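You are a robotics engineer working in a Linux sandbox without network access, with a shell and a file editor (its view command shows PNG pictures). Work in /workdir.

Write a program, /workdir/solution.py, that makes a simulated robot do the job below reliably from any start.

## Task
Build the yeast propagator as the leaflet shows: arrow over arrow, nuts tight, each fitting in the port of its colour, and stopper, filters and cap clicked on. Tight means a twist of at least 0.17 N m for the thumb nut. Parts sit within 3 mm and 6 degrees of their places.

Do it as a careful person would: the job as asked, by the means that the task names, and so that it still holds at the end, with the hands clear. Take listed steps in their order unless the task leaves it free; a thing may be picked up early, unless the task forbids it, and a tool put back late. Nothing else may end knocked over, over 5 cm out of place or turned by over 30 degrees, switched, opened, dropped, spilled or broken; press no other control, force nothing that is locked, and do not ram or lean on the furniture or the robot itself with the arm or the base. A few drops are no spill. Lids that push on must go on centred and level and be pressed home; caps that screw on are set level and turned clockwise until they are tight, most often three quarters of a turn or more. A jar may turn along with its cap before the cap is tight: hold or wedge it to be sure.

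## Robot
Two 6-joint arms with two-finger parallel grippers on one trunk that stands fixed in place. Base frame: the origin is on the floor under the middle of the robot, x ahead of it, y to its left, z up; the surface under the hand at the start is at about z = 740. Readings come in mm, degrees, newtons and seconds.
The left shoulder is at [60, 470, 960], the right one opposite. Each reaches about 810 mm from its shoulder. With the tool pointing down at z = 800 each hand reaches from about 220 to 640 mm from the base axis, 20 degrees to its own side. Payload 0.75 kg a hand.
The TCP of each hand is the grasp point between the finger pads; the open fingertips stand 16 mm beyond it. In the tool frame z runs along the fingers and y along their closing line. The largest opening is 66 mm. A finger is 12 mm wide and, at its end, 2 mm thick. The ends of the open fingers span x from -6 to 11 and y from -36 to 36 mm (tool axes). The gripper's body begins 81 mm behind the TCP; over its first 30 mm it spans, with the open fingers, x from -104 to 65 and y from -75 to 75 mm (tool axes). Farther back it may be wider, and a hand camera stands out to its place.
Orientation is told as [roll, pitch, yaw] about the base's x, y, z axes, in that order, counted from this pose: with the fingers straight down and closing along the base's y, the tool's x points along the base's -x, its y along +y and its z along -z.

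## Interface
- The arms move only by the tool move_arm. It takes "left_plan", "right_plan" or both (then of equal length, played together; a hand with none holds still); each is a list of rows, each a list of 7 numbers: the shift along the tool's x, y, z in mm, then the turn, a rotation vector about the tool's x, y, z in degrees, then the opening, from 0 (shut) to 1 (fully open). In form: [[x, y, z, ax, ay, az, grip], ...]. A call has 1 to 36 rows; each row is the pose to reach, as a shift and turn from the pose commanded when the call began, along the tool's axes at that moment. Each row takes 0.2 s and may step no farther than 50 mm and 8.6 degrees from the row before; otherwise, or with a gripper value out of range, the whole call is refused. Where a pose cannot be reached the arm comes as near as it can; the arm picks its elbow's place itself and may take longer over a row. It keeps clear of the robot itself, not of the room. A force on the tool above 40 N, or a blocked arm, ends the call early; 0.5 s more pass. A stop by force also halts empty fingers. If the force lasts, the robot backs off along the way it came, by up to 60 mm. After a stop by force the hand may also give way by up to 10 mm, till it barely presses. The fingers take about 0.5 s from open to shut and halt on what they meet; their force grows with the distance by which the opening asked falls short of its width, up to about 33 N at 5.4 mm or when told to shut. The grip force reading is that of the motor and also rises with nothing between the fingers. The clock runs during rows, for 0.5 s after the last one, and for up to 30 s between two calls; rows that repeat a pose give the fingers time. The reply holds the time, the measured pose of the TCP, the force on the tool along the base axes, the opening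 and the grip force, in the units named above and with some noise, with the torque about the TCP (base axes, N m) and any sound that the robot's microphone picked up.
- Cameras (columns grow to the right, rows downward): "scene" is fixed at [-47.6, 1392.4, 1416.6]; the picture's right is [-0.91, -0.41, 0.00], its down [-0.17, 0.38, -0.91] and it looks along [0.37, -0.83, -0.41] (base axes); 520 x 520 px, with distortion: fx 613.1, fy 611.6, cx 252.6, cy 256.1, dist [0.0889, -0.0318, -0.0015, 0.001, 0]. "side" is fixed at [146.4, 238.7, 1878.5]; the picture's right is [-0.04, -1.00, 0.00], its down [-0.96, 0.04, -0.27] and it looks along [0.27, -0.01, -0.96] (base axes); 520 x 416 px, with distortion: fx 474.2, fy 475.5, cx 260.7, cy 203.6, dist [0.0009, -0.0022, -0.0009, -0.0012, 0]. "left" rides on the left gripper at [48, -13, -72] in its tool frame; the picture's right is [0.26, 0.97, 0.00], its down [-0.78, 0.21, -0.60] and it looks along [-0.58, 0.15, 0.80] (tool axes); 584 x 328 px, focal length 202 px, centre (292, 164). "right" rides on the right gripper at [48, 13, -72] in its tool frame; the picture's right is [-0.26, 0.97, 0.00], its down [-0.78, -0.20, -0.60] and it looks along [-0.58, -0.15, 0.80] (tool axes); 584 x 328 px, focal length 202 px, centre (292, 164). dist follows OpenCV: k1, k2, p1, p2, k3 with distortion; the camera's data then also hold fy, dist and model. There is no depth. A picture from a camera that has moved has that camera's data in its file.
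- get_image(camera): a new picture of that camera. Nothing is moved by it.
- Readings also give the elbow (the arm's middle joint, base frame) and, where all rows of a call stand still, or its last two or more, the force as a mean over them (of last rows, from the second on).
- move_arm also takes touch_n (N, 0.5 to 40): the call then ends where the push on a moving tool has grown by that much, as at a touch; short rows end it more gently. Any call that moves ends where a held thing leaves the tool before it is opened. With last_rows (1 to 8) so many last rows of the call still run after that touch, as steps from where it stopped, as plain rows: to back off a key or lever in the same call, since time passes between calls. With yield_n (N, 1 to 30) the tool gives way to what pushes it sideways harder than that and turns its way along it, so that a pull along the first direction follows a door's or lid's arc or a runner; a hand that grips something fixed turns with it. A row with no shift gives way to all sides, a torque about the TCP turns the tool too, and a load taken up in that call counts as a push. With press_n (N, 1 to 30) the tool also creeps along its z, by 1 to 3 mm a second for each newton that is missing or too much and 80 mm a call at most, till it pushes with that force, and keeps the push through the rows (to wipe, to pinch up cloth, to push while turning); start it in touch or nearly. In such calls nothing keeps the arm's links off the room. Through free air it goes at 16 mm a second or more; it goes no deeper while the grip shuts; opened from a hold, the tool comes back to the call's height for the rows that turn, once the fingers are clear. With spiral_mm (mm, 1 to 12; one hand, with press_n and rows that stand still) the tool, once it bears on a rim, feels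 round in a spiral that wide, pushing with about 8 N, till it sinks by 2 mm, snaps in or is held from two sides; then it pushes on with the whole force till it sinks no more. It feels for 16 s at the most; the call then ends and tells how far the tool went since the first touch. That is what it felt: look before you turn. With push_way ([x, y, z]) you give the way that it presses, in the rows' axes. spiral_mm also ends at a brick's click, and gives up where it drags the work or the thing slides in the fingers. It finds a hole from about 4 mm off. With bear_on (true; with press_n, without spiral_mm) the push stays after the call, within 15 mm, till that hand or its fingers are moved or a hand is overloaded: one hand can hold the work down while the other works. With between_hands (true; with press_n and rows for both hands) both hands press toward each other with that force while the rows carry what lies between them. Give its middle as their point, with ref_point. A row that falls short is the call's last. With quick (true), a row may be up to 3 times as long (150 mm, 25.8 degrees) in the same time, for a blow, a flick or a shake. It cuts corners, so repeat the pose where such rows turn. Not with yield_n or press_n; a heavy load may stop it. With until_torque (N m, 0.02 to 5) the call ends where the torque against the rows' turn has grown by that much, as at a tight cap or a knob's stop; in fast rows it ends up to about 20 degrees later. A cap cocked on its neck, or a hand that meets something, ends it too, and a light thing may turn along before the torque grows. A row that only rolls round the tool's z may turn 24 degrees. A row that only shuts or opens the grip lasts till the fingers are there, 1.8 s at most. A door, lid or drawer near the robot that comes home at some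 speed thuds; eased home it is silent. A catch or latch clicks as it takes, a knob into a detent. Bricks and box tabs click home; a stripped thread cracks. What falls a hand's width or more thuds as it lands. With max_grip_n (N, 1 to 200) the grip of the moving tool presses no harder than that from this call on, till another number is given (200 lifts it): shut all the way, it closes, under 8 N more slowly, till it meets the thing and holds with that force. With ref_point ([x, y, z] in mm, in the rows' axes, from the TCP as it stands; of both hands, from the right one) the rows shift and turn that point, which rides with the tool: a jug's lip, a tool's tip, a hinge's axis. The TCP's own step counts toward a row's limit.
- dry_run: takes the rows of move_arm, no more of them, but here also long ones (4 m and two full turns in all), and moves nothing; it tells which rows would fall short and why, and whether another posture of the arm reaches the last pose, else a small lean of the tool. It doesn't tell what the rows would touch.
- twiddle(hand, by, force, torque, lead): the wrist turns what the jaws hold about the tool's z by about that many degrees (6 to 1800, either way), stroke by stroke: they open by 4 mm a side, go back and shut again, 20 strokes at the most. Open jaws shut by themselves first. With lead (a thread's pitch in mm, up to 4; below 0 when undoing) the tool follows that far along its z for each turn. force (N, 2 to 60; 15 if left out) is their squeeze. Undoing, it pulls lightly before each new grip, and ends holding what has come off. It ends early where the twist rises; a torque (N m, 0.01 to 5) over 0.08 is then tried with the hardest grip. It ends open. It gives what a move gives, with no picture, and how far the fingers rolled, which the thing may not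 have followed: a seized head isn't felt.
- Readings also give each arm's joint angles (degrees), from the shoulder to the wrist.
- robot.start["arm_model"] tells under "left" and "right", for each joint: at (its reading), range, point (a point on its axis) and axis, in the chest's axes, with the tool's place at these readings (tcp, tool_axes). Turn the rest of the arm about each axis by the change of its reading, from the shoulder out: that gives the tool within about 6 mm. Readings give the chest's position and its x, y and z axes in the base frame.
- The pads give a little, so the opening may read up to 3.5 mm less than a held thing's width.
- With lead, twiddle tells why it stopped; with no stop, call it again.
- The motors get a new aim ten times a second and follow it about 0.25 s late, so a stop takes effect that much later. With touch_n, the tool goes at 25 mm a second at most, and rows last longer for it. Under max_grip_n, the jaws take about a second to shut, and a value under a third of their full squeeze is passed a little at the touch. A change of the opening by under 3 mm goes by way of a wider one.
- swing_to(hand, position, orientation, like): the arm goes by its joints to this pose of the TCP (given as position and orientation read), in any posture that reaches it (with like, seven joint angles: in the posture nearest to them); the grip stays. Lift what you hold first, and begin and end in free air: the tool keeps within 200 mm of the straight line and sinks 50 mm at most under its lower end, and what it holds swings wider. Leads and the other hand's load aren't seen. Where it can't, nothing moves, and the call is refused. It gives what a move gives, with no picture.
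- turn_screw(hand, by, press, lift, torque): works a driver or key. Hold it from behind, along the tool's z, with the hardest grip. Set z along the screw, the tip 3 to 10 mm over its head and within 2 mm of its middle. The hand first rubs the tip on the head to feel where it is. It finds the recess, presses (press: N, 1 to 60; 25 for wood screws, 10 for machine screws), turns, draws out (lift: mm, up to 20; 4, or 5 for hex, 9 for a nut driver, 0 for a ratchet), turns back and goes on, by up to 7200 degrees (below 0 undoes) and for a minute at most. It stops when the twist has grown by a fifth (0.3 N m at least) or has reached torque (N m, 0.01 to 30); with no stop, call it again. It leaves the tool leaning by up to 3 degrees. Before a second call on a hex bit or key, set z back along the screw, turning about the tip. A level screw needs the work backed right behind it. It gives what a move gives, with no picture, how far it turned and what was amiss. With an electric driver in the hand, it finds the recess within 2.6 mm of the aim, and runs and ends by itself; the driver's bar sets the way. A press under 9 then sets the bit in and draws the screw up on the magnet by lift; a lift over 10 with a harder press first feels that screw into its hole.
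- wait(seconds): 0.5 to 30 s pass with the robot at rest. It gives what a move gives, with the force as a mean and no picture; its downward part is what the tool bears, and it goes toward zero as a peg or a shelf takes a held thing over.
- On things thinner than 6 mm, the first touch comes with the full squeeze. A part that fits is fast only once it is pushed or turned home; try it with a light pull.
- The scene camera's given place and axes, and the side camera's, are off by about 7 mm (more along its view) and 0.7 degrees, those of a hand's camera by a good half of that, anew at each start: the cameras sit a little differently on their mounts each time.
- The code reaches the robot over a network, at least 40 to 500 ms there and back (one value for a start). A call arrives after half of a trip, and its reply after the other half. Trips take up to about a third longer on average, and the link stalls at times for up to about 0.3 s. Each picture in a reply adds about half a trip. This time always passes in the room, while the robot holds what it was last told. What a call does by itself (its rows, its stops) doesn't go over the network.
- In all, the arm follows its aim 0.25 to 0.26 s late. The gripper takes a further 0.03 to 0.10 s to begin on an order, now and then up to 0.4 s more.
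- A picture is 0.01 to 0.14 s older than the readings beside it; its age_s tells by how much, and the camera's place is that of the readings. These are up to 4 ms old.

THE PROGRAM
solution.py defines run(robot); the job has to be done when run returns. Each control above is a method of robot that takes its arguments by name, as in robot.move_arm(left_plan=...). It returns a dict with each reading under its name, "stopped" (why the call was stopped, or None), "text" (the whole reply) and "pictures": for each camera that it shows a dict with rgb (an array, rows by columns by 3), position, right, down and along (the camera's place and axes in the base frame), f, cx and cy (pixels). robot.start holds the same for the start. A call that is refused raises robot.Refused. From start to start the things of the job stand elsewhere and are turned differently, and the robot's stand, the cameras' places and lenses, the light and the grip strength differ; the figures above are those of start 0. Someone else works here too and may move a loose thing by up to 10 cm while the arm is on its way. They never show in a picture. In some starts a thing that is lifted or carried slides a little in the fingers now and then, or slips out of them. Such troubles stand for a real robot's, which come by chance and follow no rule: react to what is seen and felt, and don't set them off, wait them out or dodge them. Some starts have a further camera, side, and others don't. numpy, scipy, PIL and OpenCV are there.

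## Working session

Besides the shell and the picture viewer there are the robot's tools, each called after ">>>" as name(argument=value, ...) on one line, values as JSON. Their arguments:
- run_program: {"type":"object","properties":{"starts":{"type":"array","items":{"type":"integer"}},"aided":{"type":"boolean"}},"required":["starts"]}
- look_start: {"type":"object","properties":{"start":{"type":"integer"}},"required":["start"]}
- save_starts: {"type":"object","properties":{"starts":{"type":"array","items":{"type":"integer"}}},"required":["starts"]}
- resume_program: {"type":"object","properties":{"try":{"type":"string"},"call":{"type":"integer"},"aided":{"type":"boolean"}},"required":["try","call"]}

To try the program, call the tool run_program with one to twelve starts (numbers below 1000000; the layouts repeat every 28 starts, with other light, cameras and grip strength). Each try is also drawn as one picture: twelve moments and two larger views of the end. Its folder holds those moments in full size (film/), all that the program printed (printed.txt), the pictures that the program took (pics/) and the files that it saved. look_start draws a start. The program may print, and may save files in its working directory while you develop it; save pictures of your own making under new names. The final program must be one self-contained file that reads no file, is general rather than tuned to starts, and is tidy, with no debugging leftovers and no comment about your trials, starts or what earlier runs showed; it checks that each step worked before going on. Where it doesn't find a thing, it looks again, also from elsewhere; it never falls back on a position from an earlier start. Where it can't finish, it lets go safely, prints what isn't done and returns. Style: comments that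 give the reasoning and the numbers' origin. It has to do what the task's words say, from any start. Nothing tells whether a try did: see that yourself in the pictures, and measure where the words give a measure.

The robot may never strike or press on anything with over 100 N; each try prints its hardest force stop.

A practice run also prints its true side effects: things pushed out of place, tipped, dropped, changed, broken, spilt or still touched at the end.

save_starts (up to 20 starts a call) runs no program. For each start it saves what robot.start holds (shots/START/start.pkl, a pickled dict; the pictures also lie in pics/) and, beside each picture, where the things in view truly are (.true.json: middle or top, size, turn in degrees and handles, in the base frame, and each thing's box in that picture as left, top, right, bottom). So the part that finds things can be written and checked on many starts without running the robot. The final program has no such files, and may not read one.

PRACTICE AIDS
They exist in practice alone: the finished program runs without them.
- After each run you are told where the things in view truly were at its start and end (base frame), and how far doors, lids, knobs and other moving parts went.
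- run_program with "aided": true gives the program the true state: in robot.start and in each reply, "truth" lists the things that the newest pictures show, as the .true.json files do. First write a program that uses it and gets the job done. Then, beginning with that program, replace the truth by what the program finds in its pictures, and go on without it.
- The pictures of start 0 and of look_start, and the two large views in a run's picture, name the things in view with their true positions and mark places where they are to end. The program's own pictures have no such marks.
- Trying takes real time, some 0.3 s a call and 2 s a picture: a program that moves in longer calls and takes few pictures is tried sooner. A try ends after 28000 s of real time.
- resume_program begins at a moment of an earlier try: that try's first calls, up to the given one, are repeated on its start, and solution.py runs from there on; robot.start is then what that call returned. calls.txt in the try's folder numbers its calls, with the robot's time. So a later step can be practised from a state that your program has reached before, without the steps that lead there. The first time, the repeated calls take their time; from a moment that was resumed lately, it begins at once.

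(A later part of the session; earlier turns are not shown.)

```bash
cd /workdir; cat src/c_estimate.py src/d_eye.py
```

```text
# ---------------------------------------------------------------------------- the estimate

def spread(lean=0.0, yaw=0.0, across=0.0, along=0.0):
    """Standard deviations of a frame's turns and shifts, about and along its own axes."""
    return np.array([lean, lean, yaw, across, across, along], float)


def motions(T, point):
    """Turn and shift of a point, for a degree about and a mm along each axis of a pose."""
    axes = T[:3, :3].T
    return np.block([[axes.T, np.zeros((3, 3))], [np.cross(axes, point - T[:3, 3]).T * RAD, axes.T]])


class World:
    """All frames, with one covariance over the six corrections that each of them may get."""

    def __init__(self):
        self.frames, self.things, self.arms = [], [], []
        self.cov = np.zeros((0, 0))

    def state(self):
        """All that fitting changes, so that a guess can be tried and taken back."""
        return self.cov.copy(), [dict(vars(frame)) for frame in self.frames]

    def restore(self, state):
        self.cov = state[0].copy()
        for frame, values in zip(self.frames, state[1]):
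            vars(frame).update(values)

    def absorb(self, effect, information, pull):
        """Kalman step for a measurement of effect @ corrections, given by its normal equations."""
        link = self.cov @ effect.T
        gain = link @ np.linalg.inv(np.eye(6) + information @ effect @ link)
        self.cov -= gain @ information @ link.T
        self.cov = (self.cov + self.cov.T) / 2
        for frame, step in zip(self.frames, (gain @ pull).reshape(-1, 6)):
            frame.nudge(step)


class Frame:
    """An uncertain pose relative to a parent frame, or to the robot's base."""

    def __init__(self, world, parent, local, sigma):
        self.world, self.parent, self.local = world, parent, local
        self.rows = slice(len(world.cov), len(world.cov) + 6)
        world.frames.append(self)
        world.cov = np.pad(world.cov, (0, 6))
        self.doubt(sigma)

    @property
    def pose(self):
        return self.local if self.parent is None else self.parent.pose @ self.local

    def doubt(self, sigma, keep=1.0):
        """Adds uncertainty, as six standard deviations or as what about() gives. keep is the share
        of the former error that lasts."""
        cov = self.world.cov
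        cov[self.rows] *= keep
        cov[:, self.rows] *= keep
        root = np.diag(sigma) if np.ndim(sigma) == 1 else sigma
        cov[self.rows, self.rows] += root @ root.T

    def about(self, T, sigma):
        """Standard deviations about and along the axes of another pose, in this frame's terms."""
        T = inverse(self.pose) @ T
        return motions(T, np.zeros(3)) * sigma

    def attach(self, parent, sigma, at=None):
        """Hangs the frame on another parent, at a pose in the base frame or where it is."""
        at = self.pose if at is None else at
        self.parent = parent
        self.local = at if parent is None else inverse(parent.pose) @ at
        self.doubt(sigma, keep=0)

    def nudge(self, step):
        self.local = self.local @ pose(step[3:], step[:3])

    def motions(self, point):
        """How a point that rides on this frame moves with each of the frame's corrections."""
        return motions(self.pose, point)

    def effect(self, point):
        """The same for all corrections in the world, through the chain of parents."""
        out = np.zeros((6, len(self.world.cov))) if self.parent is None else self.parent.effect(point)
        out[:, self.rows] = self.motions(point)
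        return out


class Chain(Frame):
    """An arm from shoulder to tool. Its six corrections are the offsets of the joints' readings."""

    def __init__(self, world, parent, sigma):
        super().__init__(world, parent, np.eye(4), sigma)
        self.offsets = np.zeros(6)
        self.read(np.zeros(6))

    def read(self, q):
        self.q = q
        self.local, self.axes, self.points = forward(q + self.offsets)

    def nudge(self, step):
        self.offsets = self.offsets + step
        self.read(self.q)

    def motions(self, point):
        T = self.parent.pose
        axes = self.axes @ T[:3, :3].T
        return np.vstack([axes.T, np.cross(axes, point - carry(T, self.points)).T * RAD])


class Thing(Frame):
    """A frame with a shape. Its play is how far it may have moved without the program's doing."""

    def __init__(self, world, name, shape, parent, local, sigma):
        super().__init__(world, parent, local, sigma)
        self.name, self.shape, self.play = name, shape, spread()

    @property
    def middle(self):
        return carry(self.pose, self.shape.middle)


# ---------------------------------------------------------------------------- pictures

class View:
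    """One picture of a hand camera, with the readings of both arms at that moment."""
    STEP = 0.5      # px between the samples across an edge
    SAMPLES = np.random.default_rng(0).normal(size=(6, 700))

    def __init__(self, arm, picture):
        self.arm, self.world = arm, arm.world
        self.rgb, self.f = picture['rgb'], picture['f']
        self.centre = np.array([picture['cx'], picture['cy']]) - 0.5    # pixel 0 spans 0 to 1
        self.limits = np.array(self.rgb.shape[1::-1]) - 1
        self.readings = [(a, a.chain.q, a.width) for a in self.world.arms]

    def recall(self):
        for arm, q, width in self.readings:
            arm.read(q, width)

    def balanced(self, blur=0.6):
        """The picture with its colour cast taken out, scaled so that the table's brightness is 1."""
        return cv2.GaussianBlur(self.rgb * self.arm.gains.astype(np.float32), (0, 0), blur)

    def image(self):
        return self.balanced()

    def pixels(self, points, camera):
        p = carry(inverse(camera), points)
        return p[..., :2] / np.maximum(p[..., 2:], 1e-3) * self.f + self.centre

    def shows(self, pixels, border=3):
        return ((pixels > border) & (pixels < self.limits - border)).all(-1)

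    def unhidden(self, points, eye, things, own=None):
        """Which points neither a thing nor a gripper hides."""
        solids = [(t.shape, t.pose, -0.3 if t is own else 0.0) for t in things if t is own or not t.shape.clear]
        solids += [(shape, T, 1.2 if arm is self.arm else 3.0) for arm in self.world.arms
                   for shape, T in arm.gripper(arm.tool.pose, arm.width)]
        rays = points - eye
        lengths = norm(rays, axis=1)
        seen = np.ones(len(points), bool)
        for shape, T, margin in solids:
            centre = carry(T, shape.middle) - eye
            along = (rays @ centre / lengths).clip(0, lengths)
            near = seen & (centre @ centre - 2 * along * (rays @ centre / lengths) + along ** 2
                           < (shape.size + 4) ** 2)
            if near.any():
                back = inverse(T)
                seen[near] = ~shape.hides(carry(back, eye), carry(back, points[near]), margin)
        return seen

    def edge_points(self, thing, T, camera):
        """For the thing at pose T: pixels of its visible edges, their normals, and how far each
        moves along its normal when the thing turns about its middle or shifts."""
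        eye, middle = camera[:3, 3], carry(T, thing.shape.middle)
        gap = max(2.5 * norm(middle - eye) / self.f, thing.shape.size / 30)
        points, tangents, numbers = thing.shape.outline(carry(inverse(T), eye), gap)
        tangents = tangents @ T[:3, :3].T
        seen = self.shows(self.pixels(carry(T, points), camera))
        if seen.any() and thing.shape is not FINGERTIPS:
            former, thing.local = thing.local, thing.local @ inverse(thing.pose) @ T
            seen[seen] = self.unhidden(carry(T, points[seen]), eye, self.world.things, thing)
            thing.local = former
        points, tangents = carry(T, points[seen]), tangents[seen]
        pixels = self.pixels(points, camera)
        slopes = np.stack([self.pixels(points + 0.1 * e, camera) - pixels for e in (X, Y, Z)], -1) * 10
        normals = np.einsum('nij,nj->ni', slopes, tangents)[:, ::-1] * (1, -1)
        normals /= norm(normals, axis=1, keepdims=True) + 1e-9
        shift = np.einsum('ni,nij->nj', normals, slopes)
        self.debug_points = points, numbers[seen]  # DEBUG
        return pixels, normals, np.hstack([np.cross(points - middle, shift) * RAD, shift])

    def edges_across(self, pixels, normals, reach, faint):
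        """Along each normal: offsets, how surely an edge lies there (0 to 1), and its exact offset."""
        offsets = np.arange(-reach - 1, reach + 1.1, self.STEP)
        colours = 0
        for aside in (-1, 0, 1):
            p = (pixels + aside * normals[:, ::-1] * (1, -1))[:, None] + offsets[:, None] * normals[:, None]
            colours += cv2.remap(self.image, p.astype(np.float32), None, cv2.INTER_LINEAR,
                                 borderMode=cv2.BORDER_REPLICATE) / 3
        change = colours[:, 3:] - colours[:, :-3]
        grey = change.mean(-1, keepdims=True)
        # Shading changes the brightness and hardly the hue, so a change of hue counts more.
        slope = np.sqrt(grey[..., 0] ** 2 + 3 * ((change - grey) ** 2).sum(-1))
        before, here, after = slope[:, :-2], slope[:, 1:-1], slope[:, 2:]
        offsets = offsets[1:-4] + 1.5 * self.STEP
        contrast = here / (colours[:, 2:-3].mean(-1) + 0.3)
        sure = np.where((here > before) & (here >= after), contrast ** 2 / (contrast ** 2 + faint ** 2), 0)
        exact = offsets + self.STEP * np.clip((before - after) / (2 * (before + after) - 4 * here - 1e-9), -1, 1)
        return offsets, sure.astype(np.float32), exact, contrast

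    def best_guess(self, pixels, normals, moves, cov, faint):
        """Tries poses all over the uncertainty, since the nearest edges may be the wrong ones."""
        values, vectors = np.linalg.eigh(cov)
        root = vectors * np.sqrt(values.clip(0))
        moves = moves @ root
        sigma = np.percentile(norm(moves, axis=1), 90)
        if sigma < 0.5:
            return np.zeros(6)
        offsets, sure, _, _ = self.edges_across(pixels, normals, min(3 * sigma + 2, 40) // 1, faint)
        best, width = np.zeros(6), 1.4
        rows = np.arange(len(pixels))[:, None]
        while width * sigma > 0.4:
            blur = max(0.6, 0.2 * width * sigma) / self.STEP
            near = (cv2.GaussianBlur(sure, (0, 1), blur) * blur * 2.5).clip(0, 1)
            tries = best[:, None] + width * self.SAMPLES
            columns = np.rint((moves @ tries - offsets[0]) / self.STEP).astype(int)
            score = near[rows, columns.clip(0, len(offsets) - 1)].mean(0) - 0.004 * (tries ** 2).sum(0)
            best, width = tries[:, score.argmax()], width * 0.35
        return root @ best

    def match(self, thing):
        """Fits a thing's edges. Gives the share of them that were found and the measurement for
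        the estimate, or None where too little of the thing is in view."""
        camera, start, middle = self.arm.camera.pose, thing.pose, thing.middle
        effect = thing.effect(middle) - self.arm.camera.effect(middle)
        cov = effect @ self.world.cov @ effect.T
        step = np.zeros(6)
        faint = 0.02 if thing.shape.clear else 0.035    # the contrast of an edge that counts half
        for tolerance in (None, 1.2, 0.8):
            T = pose(middle + step[3:], step[:3]) @ shifted(start, -middle)
            pixels, normals, moves = self.edge_points(thing, T, camera)
            if len(pixels) < 12:
                return None
            if tolerance is None:
                step = self.best_guess(pixels, normals, moves, cov, faint)
                continue
            _, sure, exact, contrast = self.edges_across(pixels, normals, 3, faint)
            pick = (np.sqrt(contrast) * (sure > 0) * np.exp(-0.5 * (exact / tolerance) ** 2)).argmax(1)
            sure, found = (a[np.arange(len(pick)), pick] for a in (sure, exact))
            found = found + moves @ step
            # Neighbouring points share their errors, so a thing counts as 40 points of 0.35 px at most.
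            worth = min(0.5, 40 / len(pixels)) / 0.35 ** 2
            for _ in range(4):
                miss = found - moves @ step
                weights = sure / (1 + (miss / (0.6 * tolerance)) ** 2) ** 2
                information, pull = worth * (moves.T * weights) @ moves, worth * moves.T @ (weights * found)
                step = np.linalg.solve(np.eye(6) + cov @ information, cov @ pull)
        self.last = thing, pixels, miss, sure, moves, step  # DEBUG
        return np.mean(sure * (abs(miss) < 1.0)), effect, information, pull

    def fit(self, thing):
        """Lets the estimate learn from a thing's edges if they match, and gives their share."""
        found = self.match(thing)
        if found is not None and found[0] > MATCH:
            self.world.absorb(*found[1:])
        return found and found[0]

    def nearness(self, thing):
        """How large a thing is in the picture; 0 if it is too far or behind the camera."""
        camera, size = self.arm.camera.pose, thing.shape.size
        ray = thing.middle - camera[:3, 3]
        return size / norm(ray) * (len(thing.shape.edges) > 0 and norm(ray) < 420 + size and ray @ camera[:3, 2] > -size)


def track(views, thing, wary):
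    """Fits a thing to pictures of one moment, and gives the mean share of its edges that match. If
    one is wary of it, and it matches clearly better elsewhere within its play, it has moved."""
    def attempt(order):
        shares = {view.arm.tool: view.fit(thing) for view in order}
        shares = {tool: share for tool, share in shares.items() if share is not None}
        # The camera of the hand that holds it sees at once whether it has slid.
        return shares and (np.mean(list(shares.values())), shares.get(thing.parent), world.state())

    world = thing.world
    thing.doubt(thing.play * wary / 10)
    start = world.state()
    if not (first := attempt(views)):
        return None
    share, in_hand, state = first
    if wary and (in_hand or share) < 0.65:
        needed = max(share + 0.12, 0.5)
        for order in itertools.permutations(views):
            world.restore(start)
            thing.doubt(thing.play)
            before = thing.pose  # DEBUG
            if (moved := attempt(order)) and moved[0] > needed:
                log('moved', thing.name, share, moved[0], (thing.pose - before)[:3, 3], turn_of(thing.pose @ inverse(before)))  # DEBUG
                needed = share = moved[0]
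                state = moved[2]
        world.restore(state)
    return share


def study(views, wary=()):
    """Fits all things in view, the largest first. Gives the shares of their edges that match."""
    near = {thing: [view for view in views if view.nearness(thing)] for thing in views[0].world.things}
    order = sorted(near, key=lambda thing: -max(view.nearness(thing) for view in views))
    shares = {thing: track(near[thing], thing, thing in wary) for thing in order}
    return {thing: share for thing, share in shares.items() if share is not None}


MATCH = 0.42    # share of a thing's edges that must be found; on the bare table it is about 0.1


# ---------------------------------------------------------------------------- an arm's readings

class Limb:
    """Where an arm truly is: its readings, corrected by what the pictures have taught."""
    SLACK = spread(0.06, 0.06, 0.3, 0.3)    # what joint offsets and camera mount leave unexplained

    def __init__(self, world, side, start):
        self.world, self.side = world, side
        sign = 1 if side == 'left' else -1
        self.signs = np.array([-sign, 1, 0, 1, -sign, 1, -sign])    # of the seven joint readings
        self.shoulder = np.array(start['chest position']).round() + start['arm_model'][side]['point'][1]
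        self.base = Frame(world, None, pose(self.shoulder), spread(0.1, 0.1, 2, 2))
        self.chain = Chain(world, self.base, (1.5, 1.5, 1.5, 4, 4, 5))
        self.tool = Frame(world, self.chain, np.eye(4), self.SLACK)
        # The camera's given place, less a small offset of its own, is a reading of the tool's pose.
        read, seen = self.reading(start), self.camera_reading(start['pictures'][side])
        self.mount = placed(inverse(read) @ seen, (48.35, -12.8 * sign, -72.4))
        self.camera_offset = (seen - read @ self.mount)[:3, 3]
        self.camera = Frame(world, self.tool, self.mount, spread(0.4, 0.4, 2.5, 6))
        self.tips = Thing(world, 'fingertips', FINGERTIPS, self.tool, np.eye(4), spread(0.05, 0.05, 0.1, 0.2))
        self.gains = np.ones(3)
        self.note(start)
        world.arms.append(self)

    def reading(self, reply):
        T = pose(reply[self.side + '_position'])
        T[:3, :3] = Rotation.from_euler('xyz', reply[self.side + '_orientation'], degrees=True).as_matrix()
        return T @ DOWN

    @staticmethod
    def camera_reading(picture):
        u, _, v = np.linalg.svd(np.transpose([picture['right'], picture['down'], picture['along']]))
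        T = pose(picture['position'])
        T[:3, :3] = u @ v
        return T

    def joints(self, reading, roll):
        return backward(shifted(reading, -self.shoulder), roll)[0]

    def note(self, reply):
        roll = reply[self.side + '_joint angles'][4] * self.signs[4]
        self.read(self.joints(self.reading(reply), roll), reply[self.side + '_grip_width'])

    def read(self, q, width):
        """Takes new readings. What was learnt about the slack fades as the joints turn."""
        keep = np.exp(-max(0, norm(q - self.chain.q) - 0.1) / 25)
        self.tool.local = pose(keep * self.tool.local[:3, 3], keep * turn_of(self.tool.local))
        self.tool.doubt(self.SLACK * np.sqrt(1 - keep ** 2), keep)
        self.chain.read(q)
        self.width = width

    def view(self, picture):
        reading = shifted(self.camera_reading(picture), -self.camera_offset) @ inverse(self.mount)
        self.read(self.joints(reading, self.chain.q[3]), self.width)
        return View(self, picture)

    @staticmethod
    def gripper(T, width):
        """The gripper's solids at tool pose T."""
        return [(PALM, T)] + [(FINGERS[s], T @ pose(s * width / 2 * Y)) for s in FINGERS]
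```

```bash
cd /workdir; cat src/e_find.py
```

```text
# ---------------------------------------------------------------------------- colours

TABLE_COLOUR = np.array([0.945, 1.095, 0.96])    # relative to grey
TABLE_AREA = np.array([[250, -420], [760, 830]])    # x and y between which parts are looked for
HUES = dict(red=(-15, 8), gasket=(4, 18), orange=(15, 32), yellow=(39, 60), green=(115, 165),
            blue=(200, 235), purple=(250, 290))


def balance(arm, views):
    """Sets a camera's colour gains from the table, which fills most of the work area."""
    colours = []
    ground = np.mgrid[270:660:10, -300:700:10, TABLE:TABLE + 1].reshape(3, -1).T
    for view in views:
        view.recall()
        pixels = view.pixels(ground, arm.camera.pose)
        columns, rows = pixels[view.shows(pixels)].astype(int).T
        colours.append(view.rgb[rows, columns].astype(float))
    colours = np.vstack(colours)
    colours = colours[colours.mean(1) > 0.55 * np.percentile(colours.mean(1), 85)]     # not the fingers
    tint = colours / colours.mean(1, keepdims=True)
    table = norm(tint - np.median(tint, 0), axis=1) < 0.04
    arm.gains = TABLE_COLOUR / np.median(colours[table], 0)


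def paints(view):
    """How much each pixel has of each colour, from 0 to 1."""
    image = view.balanced(0.8)
    hue, saturation, value = cv2.split(cv2.cvtColor(image, cv2.COLOR_RGB2HSV))
    vivid = ((saturation - 0.3) / 0.2).clip(0, 1) * (value > 0.25)
    out = {name: vivid * (abs(wrap(hue - (a + b) / 2)) < (b - a) / 2) for name, (a, b) in HUES.items()}
    light = image.mean(-1)
    greenness = (image[..., 1] - (image[..., 0] + image[..., 2]) / 2) / (light + 0.01)
    out['black'] = ((0.55 - light) / 0.2).clip(0, 1) * (1 - vivid)
    out['grey'] = ((0.12 - greenness) / 0.1).clip(0, 1) * (1 - vivid) * (1 - out['black'])
    out['white'] = out['grey'] * ((light - 1.0) / 0.2).clip(0, 1)
    out['clear'] = ((0.145 - greenness) / 0.03).clip(-1, 1) * (greenness > 0.06) * (1 - vivid)
    return out


# ---------------------------------------------------------------------------- first calibration

def find_fingers(arm, views):
    """Places a camera by its hand's fingers. They alone stay put in all its views, so the median
    of these shows their outline; flattening the dark tones hides the edges within them."""
    world, outline = arm.world, copy.copy(views[0])
    outline.image = np.median([view.image for view in views], 0).clip(0.35).astype(np.float32)
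    outline.recall()
    start, results = world.state(), []
    for depth in range(-12, 16, 3):
        world.restore(start)
        arm.camera.nudge(np.array([0, 0, 0, 0, 0, depth]))
        results.append((outline.fit(arm.tips) or 0, world.state()))
    share, state = max(results, key=lambda r: r[0])
    log('fingers', arm.side, [r[0] for r in results])  # DEBUG
    if share < 0.85:
        raise Trouble(f'the {arm.side} camera does not show its fingers')
    world.restore(state)
    for view in views[:4]:
        view.recall()
        view.fit(arm.tips)


def spots(view):
    """Small coloured patches that lie whole in the picture: colour and ray in the camera's axes."""
    found, colours = [], paints(view)
    fingers = cv2.morphologyEx((colours['black'] > 0.5).astype(np.uint8), cv2.MORPH_OPEN, np.ones((25, 25)))
    fingers = cv2.dilate(fingers, np.ones((7, 7)))
    for colour in ('red', 'orange', 'yellow', 'green', 'blue', 'purple'):
        mask = (colours[colour] > 0.5).astype(np.uint8)
        for contour in cv2.findContours(mask, cv2.RETR_EXTERNAL, cv2.CHAIN_APPROX_NONE)[0]:
            rim, moments = contour[:, 0], cv2.moments(cv2.convexHull(contour))
            if (20 < moments['m00'] < 1500 and cv2.contourArea(contour) > 0.7 * moments['m00']
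                    and view.shows(rim, 1).all() and not fingers[rim[:, 1], rim[:, 0]].any()):
                centre = np.array([moments['m10'], moments['m01']]) / moments['m00']
                found.append((colour, np.append((centre - view.centre) / view.f, 1)))
    return found


def agree(world, views):
    """Corrects the arms until spots of one colour fall on the same places in all the views."""
    seen = [(view, spots(view)) for view in views]
    level = TABLE + 15      # the mean height of ports, arrows and small parts

    def pairs():
        places, slopes, colours, owners = [], [], [], []
        for number, (view, found) in enumerate(seen):
            view.recall()
            camera = view.arm.camera.pose
            effect = view.arm.camera.effect(camera[:3, 3])
            effect[:, view.arm.tool.rows] = 0
            for colour, ray in found:
                ray = camera[:3, :3] @ ray
                reach = ray * (level - camera[2, 3]) / min(ray[2], -1e-3)
                place = camera[:3, 3] + reach
                if norm(reach) < 520 and 230 < place[0] < 640 and -420 < place[1] < 760:
                    shift = effect[3:] + np.cross(effect[:3].T, reach).T * RAD
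                    places.append(place[:2])
                    slopes.append(shift[:2] - np.outer(ray[:2] / ray[2], shift[2]))
                    colours.append(colour)
                    owners.append((number, world.arms.index(view.arm)))
        places, slopes, colours, owners = map(np.array, (places, slopes, colours, owners))
        if len(places) < 12:
            raise Trouble('the survey shows too few parts')
        i, j = np.nonzero((colours[:, None] == colours) & (owners[:, :1] < owners[:, 0]))
        near = norm(places[i] - places[j], axis=1) < 160
        i, j = i[near], j[near]
        return places[i] - places[j], slopes[i] - slopes[j], owners[i, 1], owners[j, 1]

    def apply(step):
        for frame, part in zip(world.frames, step.reshape(-1, 6)):
            frame.nudge(part)

    prior = np.linalg.inv(world.cov + 1e-9 * np.eye(len(world.cov)))
    total = np.zeros(len(prior))
    gaps, slopes, first, second = pairs()
    for number, arm in enumerate(world.arms):
        # The wrist's offsets are large enough to pair the wrong spots, so they are tried out first.
        own = (first == number) & (second == number)
        tries = np.zeros((len(prior), 9 ** 3))
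        tries[arm.chain.rows][3:] = np.mgrid[-10:11:2.5, -10:11:2.5, -10:11:2.5].reshape(3, -1)
        misses = ((gaps[own, :, None] + slopes[own] @ tries) ** 2).sum(1)
        total += tries[:, np.exp(-misses / (2 * 12 ** 2)).sum(0).argmax()]
    apply(total)
    for radius in (20, 16, 13, 10, 8, 6, 5, 4, 4):
        gaps, slopes, _, _ = pairs()
        weights = np.exp(-(gaps ** 2).sum(1) / (2 * radius ** 2)) / (2 * radius ** 2)
        information = np.einsum('p,pai,paj->ij', weights, slopes, slopes) + prior
        step = -np.linalg.solve(information, np.einsum('p,pai,pa->i', weights, slopes, gaps) + prior @ total)
        total += step
        apply(step)
    world.cov = np.linalg.inv(information)


# ---------------------------------------------------------------------------- finding parts

def ring(colour, height, inner, outer, weight=1.0, at=(0, 0)):
    return colour, height, inner, outer, weight, np.array(at[:2], float)


def patch(colour, height, radius):
    """A patch of a colour with none of it around."""
    return [ring(colour, height, 0, radius - 2), ring(colour, height, radius + 5, radius + 12, -1)]


# What an upright part looks like in slices at its own heights. Rings off the axis tell its yaw.
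LOOKS = {
    STAND: [ring('blue', 36, 0, 60, 0.5), ring('blue', 36, 76, 96, 0.5), ring('blue', 36, 66, 72, -0.5),
            ring('blue', 36, 108, 116, -0.5), ring('orange', 36, 0, 5, 0.5, at=(-81, 0))],
    PLATE: [ring('grey', 6, 58, 94), ring('grey', 6, 100, 110, -1), ring('orange', 6, 0, 5, 0.5, at=(-81, 0))],
    GASKET: [ring('gasket', 10, 58, 68)],
    CAGE: [ring('grey', 3, 53, 59, 1.3), ring('grey', 3, 64, 72, -0.7), ring('grey', 3, 25, 47, -0.6)]
          + [ring('grey', 3, 0, 3, 0.03, at=polar(r, a)) for r in (25, 40) for a in (0, 90, 180, 270)],
    VESSEL: [ring('clear', z, a, b, w) for z in (2, 50, 103) for a, b, w in ((45, 63, 0.22), (70, 85, -0.22))],
    NUT: patch('orange', 18, 12),
    EXHAUST_FILTER: patch('purple', 22, 19),
    CAP: patch('yellow', 12, 8),
    STOPPER: patch('black', 19, 9),
    IMPELLER: [ring('grey', 8, 9, 22, 1.4), ring('grey', 8, 29, 36, -1.4), ring('grey', 28, 5, 8, 0.4)]
              + [ring('grey', 10, 0, 2, 0.02, at=polar(20, a)) for a in range(0, 360, 60)],
    AIR_FILTER: [ring('white', 24, 0, 13), ring('grey', 24, 21, 28, -1)],
}


class Plan:
    """Views laid over each other on level planes: what truly lies in a plane falls together."""
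    CELL = 2.0

    def __init__(self, views):
        self.xs, self.ys = (np.arange(a, b, self.CELL) for a, b in zip(*TABLE_AREA + [[-110], [110]]))
        self.grid = np.stack(np.meshgrid(self.xs, self.ys, indexing='ij'), -1)
        self.inside = ((self.grid > TABLE_AREA[0]) & (self.grid < TABLE_AREA[1])).all(-1)
        self.views, self.layers, self.slices = views, [], {}
        for view in views:
            view.recall()
            camera = view.arm.camera.pose
            pixels = np.mgrid[1.5:view.limits[1]:4, 1.5:view.limits[0]:4][::-1].transpose(1, 2, 0)
            rays = np.dstack([(pixels - view.centre) / view.f, np.ones(pixels.shape[:2])]) @ camera[:3, :3].T
            rays /= norm(rays, axis=2, keepdims=True)
            free = view.unhidden(camera[:3, 3] + 130 * rays.reshape(-1, 3), camera[:3, 3], things=[])
            # Steep and near looks count most: they see the finest and are the least often hidden.
            worth = (free.reshape(rays.shape[:2]) * (-rays[..., 2]).clip(0) ** 3).astype(np.float32)
            worth = cv2.resize(cv2.erode(worth, np.ones((3, 3))), view.rgb.shape[1::-1])
            lens = np.array([[view.f, 0, view.centre[0]], [0, view.f, view.centre[1]], [0, 0, 1]])
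            self.layers.append((lens @ inverse(camera)[:3], worth * (250 / (camera[2, 3] - TABLE)) ** 2, paints(view)))

    def slice(self, colour, height):
        """The mean share of a colour over the plane at a height above the table."""
        if (colour, height) not in self.slices:
            total = np.zeros(self.grid.shape, np.float32)
            cells = np.array([[0, self.CELL, self.xs[0]], [self.CELL, 0, self.ys[0]], [0, 0, TABLE + height], [0, 0, 1]])
            for projection, worth, colours in self.layers:
                warp = projection @ cells
                ahead = warp[2, 1] * np.arange(len(self.xs))[:, None] + warp[2, 0] * np.arange(len(self.ys)) > -warp[2, 2]
                layer = np.dstack([colours[colour] * worth, worth]).astype(np.float32)
                cv2.add(total, cv2.warpPerspective(layer, warp, ahead.shape[::-1], flags=cv2.INTER_LINEAR | cv2.WARP_INVERSE_MAP),
                        total, ahead.view(np.uint8))
            self.slices[colour, height] = total[..., 0] / (total[..., 1] + 0.1)
        return self.slices[colour, height]

    def response(self, colour, height, inner, outer, weight):
        steps = np.arange(-(outer // self.CELL), outer // self.CELL + 1) * self.CELL
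        radii = np.hypot(steps[:, None], steps)
        kernel = ((radii >= inner) & (radii <= outer)).astype(np.float32)
        return cv2.filter2D(self.slice(colour, height), -1, kernel * weight / kernel.sum())

    def guesses(self, looks, allowed):
        """The best scores and poses for a part's looks among the allowed cells."""
        anchor = looks[0][5]
        centred = sum(self.response(*r[:5]) for r in looks if (r[5] == anchor).all())
        centred = np.where(allowed & self.inside, centred, -9)
        aside = [(self.response(*r[:5]), r[5] - anchor) for r in looks if (r[5] != anchor).any()]
        yaws, found = np.arange(-180, 180), []
        for _ in range(4):
            cell = np.unravel_index(centred.argmax(), centred.shape)
            scores = np.full(len(yaws), centred[cell])
            for response, at in aside:
                i, j = np.rint(cell + polar(norm(at), yaws + bearing(at))[:, :2] / self.CELL).astype(int).T
                scores += response[i.clip(0, len(self.xs) - 1), j.clip(0, len(self.ys) - 1)]
            scores = cv2.blur(np.tile(scores, 3)[None], (5, 1))[0, 360:720]
            found.append((scores.max(), pose((*self.grid[cell], TABLE), Z * yaws[scores.argmax()]) @ pose((*-anchor, 0))))
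            centred[norm(self.grid - self.grid[cell], axis=-1) < 15] = -9
        return [f for f in found if f[0] > max(f[0] for f in found) - 0.3]

    def free(self, shape, things):
        """The cells where a shape would not stand in one of the things."""
        allowed = np.ones(self.grid.shape[:2], bool)
        radius = footprint(shape) if shape is not RACK else 10
        for thing in things:
            T = thing.pose
            if thing.shape is RACK:
                local = (self.grid - T[:2, 3]) @ T[:2, :2]
                allowed &= (abs(local - (115, 0)) > np.array([140, 25]) + radius - 8).any(-1)
            elif thing.parent is None:
                allowed &= norm(self.grid - thing.middle[:2], axis=-1) > footprint(thing.shape) + radius - 8
        return allowed

    def locate(self, thing, looks, riders=(), near=None):
        """Puts a thing where its colours are and its edges, or those of what rides on it, match
        best. Tells whether it is there."""
        world = thing.world
        others = [t for t in world.things if t is not thing]
        allowed = self.free(thing.shape, others)
        if near is not None:
            allowed &= norm(self.grid - near[:2], axis=-1) < 140
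        turns = any(r[5].any() for r in looks)
        world.things = others + [thing] + [t for t in riders if t not in others]
        start, results = world.state(), []
        for score, T in self.guesses(looks, allowed):
            for yaw in (0, -6, 6) if thing.shape is STAND else (0,):    # pillars look alike
                world.restore(start)
                thing.attach(None, spread(0, 3 * turns, 4, 0), T @ spin(Z, yaw))
                results.append((score, self.match(list(riders) or [thing]), world.state()))
        score, share, state = max(results, key=lambda r: r[0] + 2 * r[1])
        log('locate', thing.name, [(round(a, 2), round(b, 2)) for a, b, _ in results])  # DEBUG
        found = share > MATCH and score > (0.08 if thing.shape is VESSEL else 0.3)
        world.restore(state if found else start)
        if not found:
            world.things = others
        return found

    def match(self, things):
        """The mean share of edges that match in the views that show the things best."""
        points = np.vstack([carry(t.pose, t.shape.skin[::1 + len(t.shape.skin) // 40]) for t in things])
        others = [t for t in things[0].world.things if t not in things]
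        merits = {}
        for view in self.views:
            view.recall()
            camera = view.arm.camera.pose
            shown = points[view.shows(view.pixels(points, camera))]
            if len(shown):
                merits[view] = (view.unhidden(shown, camera[:3, 3], others).sum()
                                / norm(points.mean(0) - camera[:3, 3]))
        shares = []
        for view in sorted(merits, key=merits.get, reverse=True)[:4]:
            view.recall()
            for thing in things:
                found = view.match(thing)
                if found is not None:
                    shares.append(found[0])
                    view.world.absorb(*found[1:])
        return np.mean(shares) if shares else 0.0


def footprint(shape):
    return norm(shape.skin[:, :2], axis=1).max()
```

```bash
cd /workdir; cat src/f_arm.py src/g_rig.py
```

```text
# ---------------------------------------------------------------------------- moving an arm

def eased(count):
    """Shares of a way, up to 1, whose steps are shorter at both ends."""
    shares = np.linspace(0, 1, count + 1)[1:]
    return shares - 0.3 * np.sin(2 * np.pi * shares) / (2 * np.pi)


class Arm(Limb):
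    """Moves the true tool. Every joint stays off its command by its sag and its friction, so the
    commands are worked out joint by joint, and the errors that remain are learnt."""
    STIFFNESS = np.array([43, 265, 227, 78, 37, 10.4]) * RAD    # N m a degree
    RUN_UP = np.array([0.8, 0.9, 0.9, 2, 2, 2])                 # a few times each joint's friction

    def __init__(self, rig, side):
        super().__init__(rig.world, side, rig.robot.start)
        self.rig = rig
        self.command = self.reading(rig.robot.start)
        self.opening = OPEN
        self.learnt = self.unloaded = np.zeros((2, 6))
        self.held = None

    @property
    def pose(self):
        return self.tool.pose

    def azimuth(self, point):
        return bearing(point - self.shoulder)

    def solve(self, T, roll=0.0):
        """The readings at which the true tool has the pose T, and the reach that is left over."""
        q, spare = backward(inverse(self.base.pose) @ T @ inverse(self.tool.local), roll)
        return q - self.chain.offsets, spare

    def place(self, q):
        """The true tool's pose at readings q."""
        return self.base.pose @ forward(q + self.chain.offsets)[0] @ self.tool.local

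    def nearby(self, T):
        """The readings for a pose in the wrist's present posture."""
        return self.solve(T, self.chain.q[3])[0]

    def reaches(self, T, spare=8):
        q, left = self.solve(T)
        return left > spare and (q > LOWEST).all() and (q < HIGHEST).all()

    def lag(self, q, way):
        """Reading less command, for joints that last rose (way 1), fell (-1) or shall rest (0)."""
        T, _, points = forward(q)
        out = polar(1 / 300, q[0])
        elbow = 0.62 * (points[3] - points[2]) @ out + 0.3 * (T[:3, 3] - points[3]) @ out
        shoulder = points[2] @ out + elbow      # both in proportion to gravity's torque
        rising = self.learnt[0] + (-0.17, 0.03 + 0.15 * shoulder, 0.15 * elbow, -0.22, -0.17, -0.1)
        falling = self.learnt[1] + (0.17, 0.45 + 1.15 * shoulder, 1.5 * elbow, 0.22, 0.17, 0.15)
        return (rising + falling) / 2 + way * (rising - falling) / 2

    def strain(self, q, wrench, point):
        """By how much the commands must lead for a force (N) and torque (N m) at a point."""
        _, axes, points = forward(q + self.chain.offsets)
        levers = (point - carry(self.base.pose, points)) / 1000
        return (axes * (np.cross(levers, wrench[:3]) + wrench[3:])).sum(1) / self.STIFFNESS

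    def call(self, name, **arguments):
        reply = self.rig.call(name, **arguments)
        if reply['stopped']:
            self.command = self.reading(reply)
            raise Trouble(f"the {self.side} arm was stopped: {reply['stopped']}")
        return reply

    def learn(self, q, runs, rate):
        """Learns the lag of the joints that have just run some way, from how they miss q."""
        miss = self.chain.q - q
        miss *= rate / max(1, abs(miss).max())
        self.learnt = self.learnt + miss * np.array([runs > 0.6, runs < -0.6])

    def hop(self, q, rate=0.0):
        """Goes by the joints to the readings q, which ends twice as precisely as rows do. A joint
        with less than its friction to go would jump too far, so it is left resting."""
        runs = q - self.chain.q
        command = q - self.lag(q, np.sign(runs) * (abs(runs) > 0.25))
        former, self.command = self.command, shifted(forward(command)[0], self.shoulder)
        angles = Rotation.from_matrix((self.command @ DOWN)[:3, :3]).as_euler('xyz', degrees=True)
        try:
            self.call('swing_to', hand=self.side, position=self.command[:3, 3].tolist(),
                      orientation=angles.tolist(), like=(np.insert(q, 2, 0) * self.signs).tolist())
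        except self.rig.robot.Refused:      # it is, close to the other hand
            self.command = former
            self.follow([self.place(q - runs * (1 - s)) for s in eased(5)])
        else:
            self.learn(q, runs, rate)

    def play(self, commands, **options):
        """Sends commands (joint angles) as rows, within the limits of a row and of a call."""
        poses, former, pace = [], self.command, 3 if options.get('quick') else 1
        for q in commands:
            goal = shifted(forward(q)[0], self.shoulder)
            step = inverse(former) @ goal
            count = int(max(norm(step[:3, 3]) / 48, norm(turn_of(step)) / 8.2) / pace) + 1
            poses += [former @ pose(step[:3, 3] * k / count, turn_of(step) * k / count) for k in range(1, count + 1)]
            former = goal
        while poses:
            rows, back = [], inverse(self.command)
            while poses and len(rows) < 36 and norm(turn_of(back @ poses[0])) < 170:
                self.command = poses.pop(0)
                step = back @ self.command
                rows.append([*step[:3, 3].tolist(), *turn_of(step).tolist(), float(min(self.opening / OPEN, 1))])
            reply = self.call('move_arm', **{self.side + '_plan': rows}, **options)
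        return reply

    def follow(self, path, learn=True, rest=1, **options):
        """Takes the tool through the poses of a path, a row each."""
        commands, former, last_way, runs = [], self.chain.q, None, np.zeros(6)
        for T in path:
            q = self.solve(T, former[3] + self.chain.offsets[3])[0]
            way = np.sign(q - former) * (abs(q - former) > 0.03)
            if last_way is None:    # first takes up the friction, so that all joints set off together
                commands.append(former - self.lag(former, way))
            elif not way.any():
                way = last_way
            commands.append(q - self.lag(q, way))
            runs = np.where(runs * way < 0, 0, runs) + q - former
            former, last_way = q, way
        reply = self.play(commands + commands[-1:] * rest, **options)
        if norm((self.pose - path[-1])[:3, 3]) > 30:
            raise Trouble(f'the {self.side} arm fell short of its goal')
        self.learn(q, runs, 0.25 * learn)
        log('follow', self.side, path[-1][:3, 3], 'off', (self.pose - path[-1])[:3, 3], 'way', np.sign(runs).astype(int), 'miss', self.chain.q - q, 'F', reply[self.side + '_wrist_force'])  # DEBUG
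        return reply

    def line(self, start, goal, step=45.0):
        """Poses from start to goal, about step apart and closer at the ends. They turn with the
        waist, so that the arm reaches all of them if it reaches both ends."""
        waists = [self.azimuth(T[:3, 3]) for T in (start, goal)]
        a, b = (spin(Z, -w) @ shifted(T, -self.shoulder) for w, T in zip(waists, (start, goal)))
        turn = turn_of(inverse(a) @ b)
        length = max(norm(goal[:3, 3] - start[:3, 3]), 6 * norm(turn_of(inverse(start) @ goal)))
        shares = eased(int(1.3 * length / step) + 1)
        return [shifted(spin(Z, waists[0] + s * (waists[1] - waists[0]))
                        @ placed(a @ pose(turn=s * turn), a[:3, 3] + s * (b - a)[:3, 3]), self.shoulder) for s in shares]

    def arc(self, start, goal, step=45.0):
        """Like line, but with all joints turning evenly, which is safe where the wrist is straight."""
        a = self.nearby(start)
        b = self.solve(goal, 0.3 * a[3])[0]     # the wrist flips only if that unwinds the forearm a good deal
        count = int(1.3 * max(norm(goal[:3, 3] - start[:3, 3]), 4 * abs(b - a).max()) / step) + 1
        return [self.place(a + s * (b - a)) for s in eased(count)]

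    def move(self, goal, step=45.0, **options):
        return self.follow(self.line(self.pose, goal, step), **options)

    @property
    def foot(self):
        """The point that leads on the way down, in the tool's axes."""
        return self.held.local[:3, 3] if self.held else 10 * Z

    def come_down(self, goal):
        """Reaches a pose from about 15 mm above it. Every joint gets a run-up, so that all of them
        slide to the end with a known lag; their ways are chosen to keep the foot in line."""
        q = self.nearby(goal)
        _, axes, points = forward(q + self.chain.offsets)
        shifts = np.cross(axes, carry(goal, self.foot) - carry(self.base.pose, points)) * RAD
        # A degree of turn counts like a millimetre sideways, and the height matters less.
        effect, wanted = np.hstack([shifts * (1, 1, 0.4), axes]).T, np.array([0, 0, -15 * 0.4, 0, 0, 0])
        options = []
        for way in np.array(list(itertools.product((1, -1), repeat=6))):
            more, miss = nnls(effect * way, wanted - effect @ (way * self.RUN_UP))
            options.append((miss, way * (self.RUN_UP + more)))
        runs = min(options, key=lambda option: option[0])[1]
        self.hop(q - runs, 0.3)
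        self.hop(q, 0.65)
        log('down', self.side, 'off', (self.pose - goal)[:3, 3], turn_of(self.pose @ inverse(goal)), 'F', self.rig.reply[self.side + '_wrist_force'], 'run', runs, (runs @ shifts).round(1), (runs @ axes).round(1))  # DEBUG

    def settle(self, goal, across, along):
        """Comes down to a pose until the foot is there within so many mm."""
        for leeway in (1, 1, 1.3, 1.6, 2, 2.5):
            self.come_down(goal)
            off = carry(self.pose, self.foot) - carry(goal, self.foot)
            if norm(off[:2]) < across * leeway and abs(off[2]) < along * leeway:
                return
        raise Trouble(f'the {self.side} hand does not get to its place')

    def press(self, force, point):
        """Pushes down at a point from where the tool is, with a force (N) that grows row by row."""
        q = self.chain.q
        lead = self.strain(q, np.array([0, 0, -force, 0, 0, 0]), point)
        shares = np.linspace(0, 1, int(force / 3) + 2).tolist() + [1]
        reply = self.play([q - self.lag(q, np.sign(lead)) + share * lead for share in shares])
        log('press', force, 'dq', self.chain.q - q, 'F', reply[self.side + '_wrist_force'], 'at', self.pose[:3, 3])  # DEBUG
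        return reply

    def grip(self, opening, rest=3, **options):
        """Sets the opening (mm) while the joints rest in the middle of their friction."""
        self.opening, self.learnt = opening, self.unloaded      # the load is about to change
        q = self.chain.q
        return self.play([q - self.lag(q, 0)] * rest, **options)

    def snap(self):
        return self.view(self.rig.robot.get_image(camera=self.side)['pictures'][self.side])


# ---------------------------------------------------------------------------- the table

# The rack's slots: part, shape, colour of its head, height of that colour, length under the head.
RACKED = (('acidity probe', PROBE, 'red', 123, 95), ('oxygen probe', PROBE, 'blue', 123, 95),
          ('temperature probe', PROBE, 'green', 123, 95), ('air pipe', PIPE, None, 0, 98),
          ('sample pipe', PIPE, 'yellow', 119, 98), ('condenser', CONDENSER, 'purple', 155, 22))
# In the order in which they are looked for: the large and plain ones first.
LOOSE = (('head plate', PLATE), ('stand', STAND), ('gasket', GASKET), ('rack', RACK), ('baffle cage', CAGE),
         ('vessel', VESSEL), ('nut 1', NUT), ('nut 2', NUT), ('nut 3', NUT), ('exhaust filter', EXHAUST_FILTER),
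         ('cap', CAP), ('stopper', STOPPER), ('air filter', AIR_FILTER), ('impeller 1', IMPELLER), ('impeller 2', IMPELLER))
# Poses for the first look round: x, y, z, heading, tilt. They turn every joint, to show its offset.
SURVEY = dict(
    left=((330, 330, 1060, 0, 0), (330, 300, 1100, -30, -15), (290, 600, 1050, 10, 0), (440, 520, 1020, 0, 0),
          (400, 420, 1010, 70, 0), (420, 330, 1020, -80, 0), (420, 280, 1020, 25, 20), (440, 180, 1030, 0, 10),
          (400, 60, 1010, -50, 15), (300, 100, 1010, -20, 0)),
    right=((300, -300, 1030, 10, 0), (430, -250, 1010, 0, 10), (520, -150, 1010, 15, 20), (420, -80, 1010, -10, 15),
           (380, -180, 1000, 100, 0), (330, 0, 1000, 70, 15), (380, -100, 1000, -40, 0), (290, -120, 1040, 20, 0),
           (320, -200, 1100, 45, -15)))
PARKED = dict(left=hand((290, 520, 1080), 10), right=hand((290, -330, 1080), 30))


class Rig:
    """Both arms and the parts on the table: finding them, and moving among them."""

    def __init__(self, robot):
        self.robot, self.world = robot, World()
        self.left, self.right = Arm(self, 'left'), Arm(self, 'right')
        self.both = self.left, self.right
        self.reply, self.clicks = robot.start, 0
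        self.parts = {}
        for name, shape in LOOSE:
            self.parts[name] = Thing(self.world, name, shape, None, np.eye(4), spread())
        for slot, (name, shape, _, _, length) in enumerate(RACKED):
            self.parts[name] = Thing(self.world, name, shape, self.parts['rack'],
                                     pose((slot * SLOT_PITCH, 0, RACK_TOP - length)), spread(0.3, 0, 0.3, 0))
        self.stand = self.parts['stand']

    def call(self, name, **arguments):
        self.reply = getattr(self.robot, name)(**arguments)
        self.clicks += any(sound in self.reply['text'] for sound in ('click', 'snap'))
        self.note()
        return self.reply

    def note(self):
        for arm in self.world.arms:
            arm.note(self.reply)

    def look(self, arms, *wary):
        """Takes pictures and learns from them. Gives the share of the first wary thing's edges
        that match."""
        views = [arm.snap() for arm in arms]
        keep(self, (views, wary))  # DEBUG
        shares = study(views, wary)
        log('look', ''.join(a.side[0] for a in arms), ' '.join(f'{t.name}:{s:.2f}' for t, s in shares.items() if t in wary or s < .4))  # DEBUG
        return shares.get(wary[0], 0.0) if wary else 0.0

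    def riders(self, thing):
        """All parts that sit on a thing."""
        return [r for t in self.parts.values() if t.parent is thing for r in [t] + self.riders(t)]

    def locate(self, plan, thing, near=None):
        if thing.shape is RACK:
            heads = [(slot, colour, height) for slot, (name, _, colour, height, _) in enumerate(RACKED)
                     if colour and self.parts[name].parent is thing]
            looks = [ring(colour, height, 0, 6, 1 / len(heads), at=(slot * SLOT_PITCH, 0)) for slot, colour, height in heads]
            looks += [ring('grey', RACK_TOP, 0, 10, 0.02, at=((slot + 0.5) * SLOT_PITCH, 0)) for slot in range(5)]
        elif not (looks := LOOKS.get(thing.shape)):
            return False
        found = plan.locate(thing, looks, self.riders(thing), near)
        if found:
            thing.play = spread(0, 3 * any(r[5].any() for r in looks), 4, 0)
        return found

    def survey(self):
        """Looks all over the table, calibrates the arms and finds the parts."""
        views = []
        for arm in (self.right, self.left):
            arm.hop(arm.solve(PARKED[arm.side])[0])
        for arm in (self.left, self.right):
            for x, y, z, heading, tilt in SURVEY[arm.side]:
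                arm.move(hand((x, y, z), heading, tilt), rest=2)
                views.append(arm.snap())
            arm.move(PARKED[arm.side])
        keep(self, views)  # DEBUG
        self.calibrate(views)

    def calibrate(self, views):
        for arm in self.world.arms:
            own = [view for view in views if view.arm is arm]
            balance(arm, own)
            find_fingers(arm, own)
        agree(self.world, views)
        rough = self.world.cov.copy()
        plan = Plan(views)
        for name, _ in LOOSE:
            self.locate(plan, self.parts[name])
        # Now that all edges are paired, everything is learnt once more from all of them together.
        self.world.cov = rough
        for thing in self.world.things:
            thing.doubt(thing.play / 4)
        for view in views:
            view.recall()
            study([view])
        self.note()

    def lose(self, thing):
        """Strikes a thing off the known ones. Its pose remains as the place to search round."""
        gone = [thing] + self.riders(thing)
        self.world.things = [t for t in self.world.things if t not in gone]
        thing.attach(None, spread())

    def scan(self, arm, poses):
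        """Takes pictures from the poses, or from as far above them as it takes to keep clear."""
        views, points = [], self.obstacles(arm)
        self.park(self.other(arm))
        for T in poses:
            options = (self.raised(arm, T, height) for height in np.arange(T[2, 3], 1250, 30))
            free = (T for T in options if arm.reaches(T) and self.clearance(arm, T, OPEN, points, arm.held) > 35)
            for T in itertools.islice(free, 1):
                self.travel(arm, T)
                views.append(arm.snap())
                study(views[-1:])
        return views

    def search(self, thing):
        """Looks for a lost thing round its last place, if it had one, and then all over the table."""
        last, views = thing.pose[:3, 3], []
        if last.any():
            arm = self.left if last[1] > 120 else self.right
            headings = arm.azimuth(last) + np.array([-60, 0, 60])
            views = self.scan(arm, [hand(last * (1, 1, 0) - polar(50, h, -1000), h) for h in headings])
            keep(self, views)  # DEBUG
        found = views and self.locate(Plan(views), thing, last)
        self.note()
        if not found:
            for arm in self.both:
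                views += self.scan(arm, [hand(p[:3], *p[3:]) for p in SURVEY[arm.side]])
            keep(self, views)  # DEBUG
            found = self.locate(Plan(views), thing)
            self.note()
        if not found:
            raise Trouble(f'the {thing.name} is nowhere to be seen')

    # ------------------------------------------------------------------------ keeping clear

    def other(self, arm):
        return self.left if arm is self.right else self.right

    @staticmethod
    def hull(arm):
        """Points on an arm's gripper."""
        solids = arm.gripper(arm.pose, arm.width) + [(LENS, arm.pose)]
        return np.vstack([carry(T, shape.skin) for shape, T in solids])

    def obstacles(self, arm, skip=()):
        """Points on everything that the arm's gripper and load must not touch."""
        things = [t for t in self.world.things if t is not arm.held and t not in skip]
        return np.vstack([carry(t.pose, t.shape.skin) for t in things] + [self.hull(self.other(arm))])

    @staticmethod
    def clearance(arm, T, width, points, load=None):
        """The least gap between the gripper at pose T, with a load, and the points or the table."""
        solids = arm.gripper(T, width) + [(LENS, T)] + ([(load.shape, T @ load.local)] if load else [])
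        least = min(50.0, *((shape.skin @ T[2, :3]).min() + T[2, 3] - TABLE for shape in (PALM, LENS)))
        for shape, P in solids:
            near = points[norm(points - carry(P, shape.middle), axis=1) < shape.size + least]
            least = min(least, shape.gaps(carry(inverse(P), near)).min(initial=least))
        return least

    def travel(self, arm, goal):
        """Goes to a pose, rising on the way as far as it takes to clear everything."""
        other = self.other(arm)
        if not other.held and self.clearance(arm, goal, OPEN, self.hull(other)) < 30:
            self.park(other)
        start, points = arm.pose, self.obstacles(arm)
        gap = functools.partial(self.clearance, arm, width=max(arm.width, arm.opening), points=points, load=arm.held)
        needed = min(20, gap(start) - 2, gap(goal) - 2)
        best = None
        for height in [0, *np.arange(min(start[2, 3], goal[2, 3]) + 30, 1200, 30)]:
            up, over = (self.raised(arm, T, height) if T[2, 3] < height else T for T in (start, goal))
            if not all(arm.reaches(T) for T in (up, over) if T[2, 3] == height):
                break
            least = min(map(gap, arm.line(start, up, 25) + arm.arc(up, over, 25) + arm.line(over, goal, 25)))
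            if best is None or least > best[0]:
                best = least, up, over
            if least >= needed:
                break
        least, up, over = best
        log('travel', arm.side, height, round(needed), round(least))  # DEBUG
        if least < min(needed, 3) - 3:
            raise Trouble(f'the {arm.side} arm finds no free way')
        arm.follow(arm.line(start, up) + arm.arc(up, over) + [over] + arm.line(over, goal), rest=2)
        if arm.held is None and least > 8:
            arm.unloaded = (arm.unloaded + arm.learnt) / 2

    def park(self, arm):
        if norm((arm.pose - PARKED[arm.side])[:3, 3]) > 30:
            self.travel(arm, PARKED[arm.side])

    @staticmethod
    def raised(arm, T, height):
        """The pose at another height, drawn in towards the shoulder until the arm reaches it."""
        T = placed(T, (*T[:2, 3], height))
        for _ in range(40):
            if arm.reaches(T):
                break
            T = shifted(T, polar(-5, arm.azimuth(T[:3, 3])))
        return T
```

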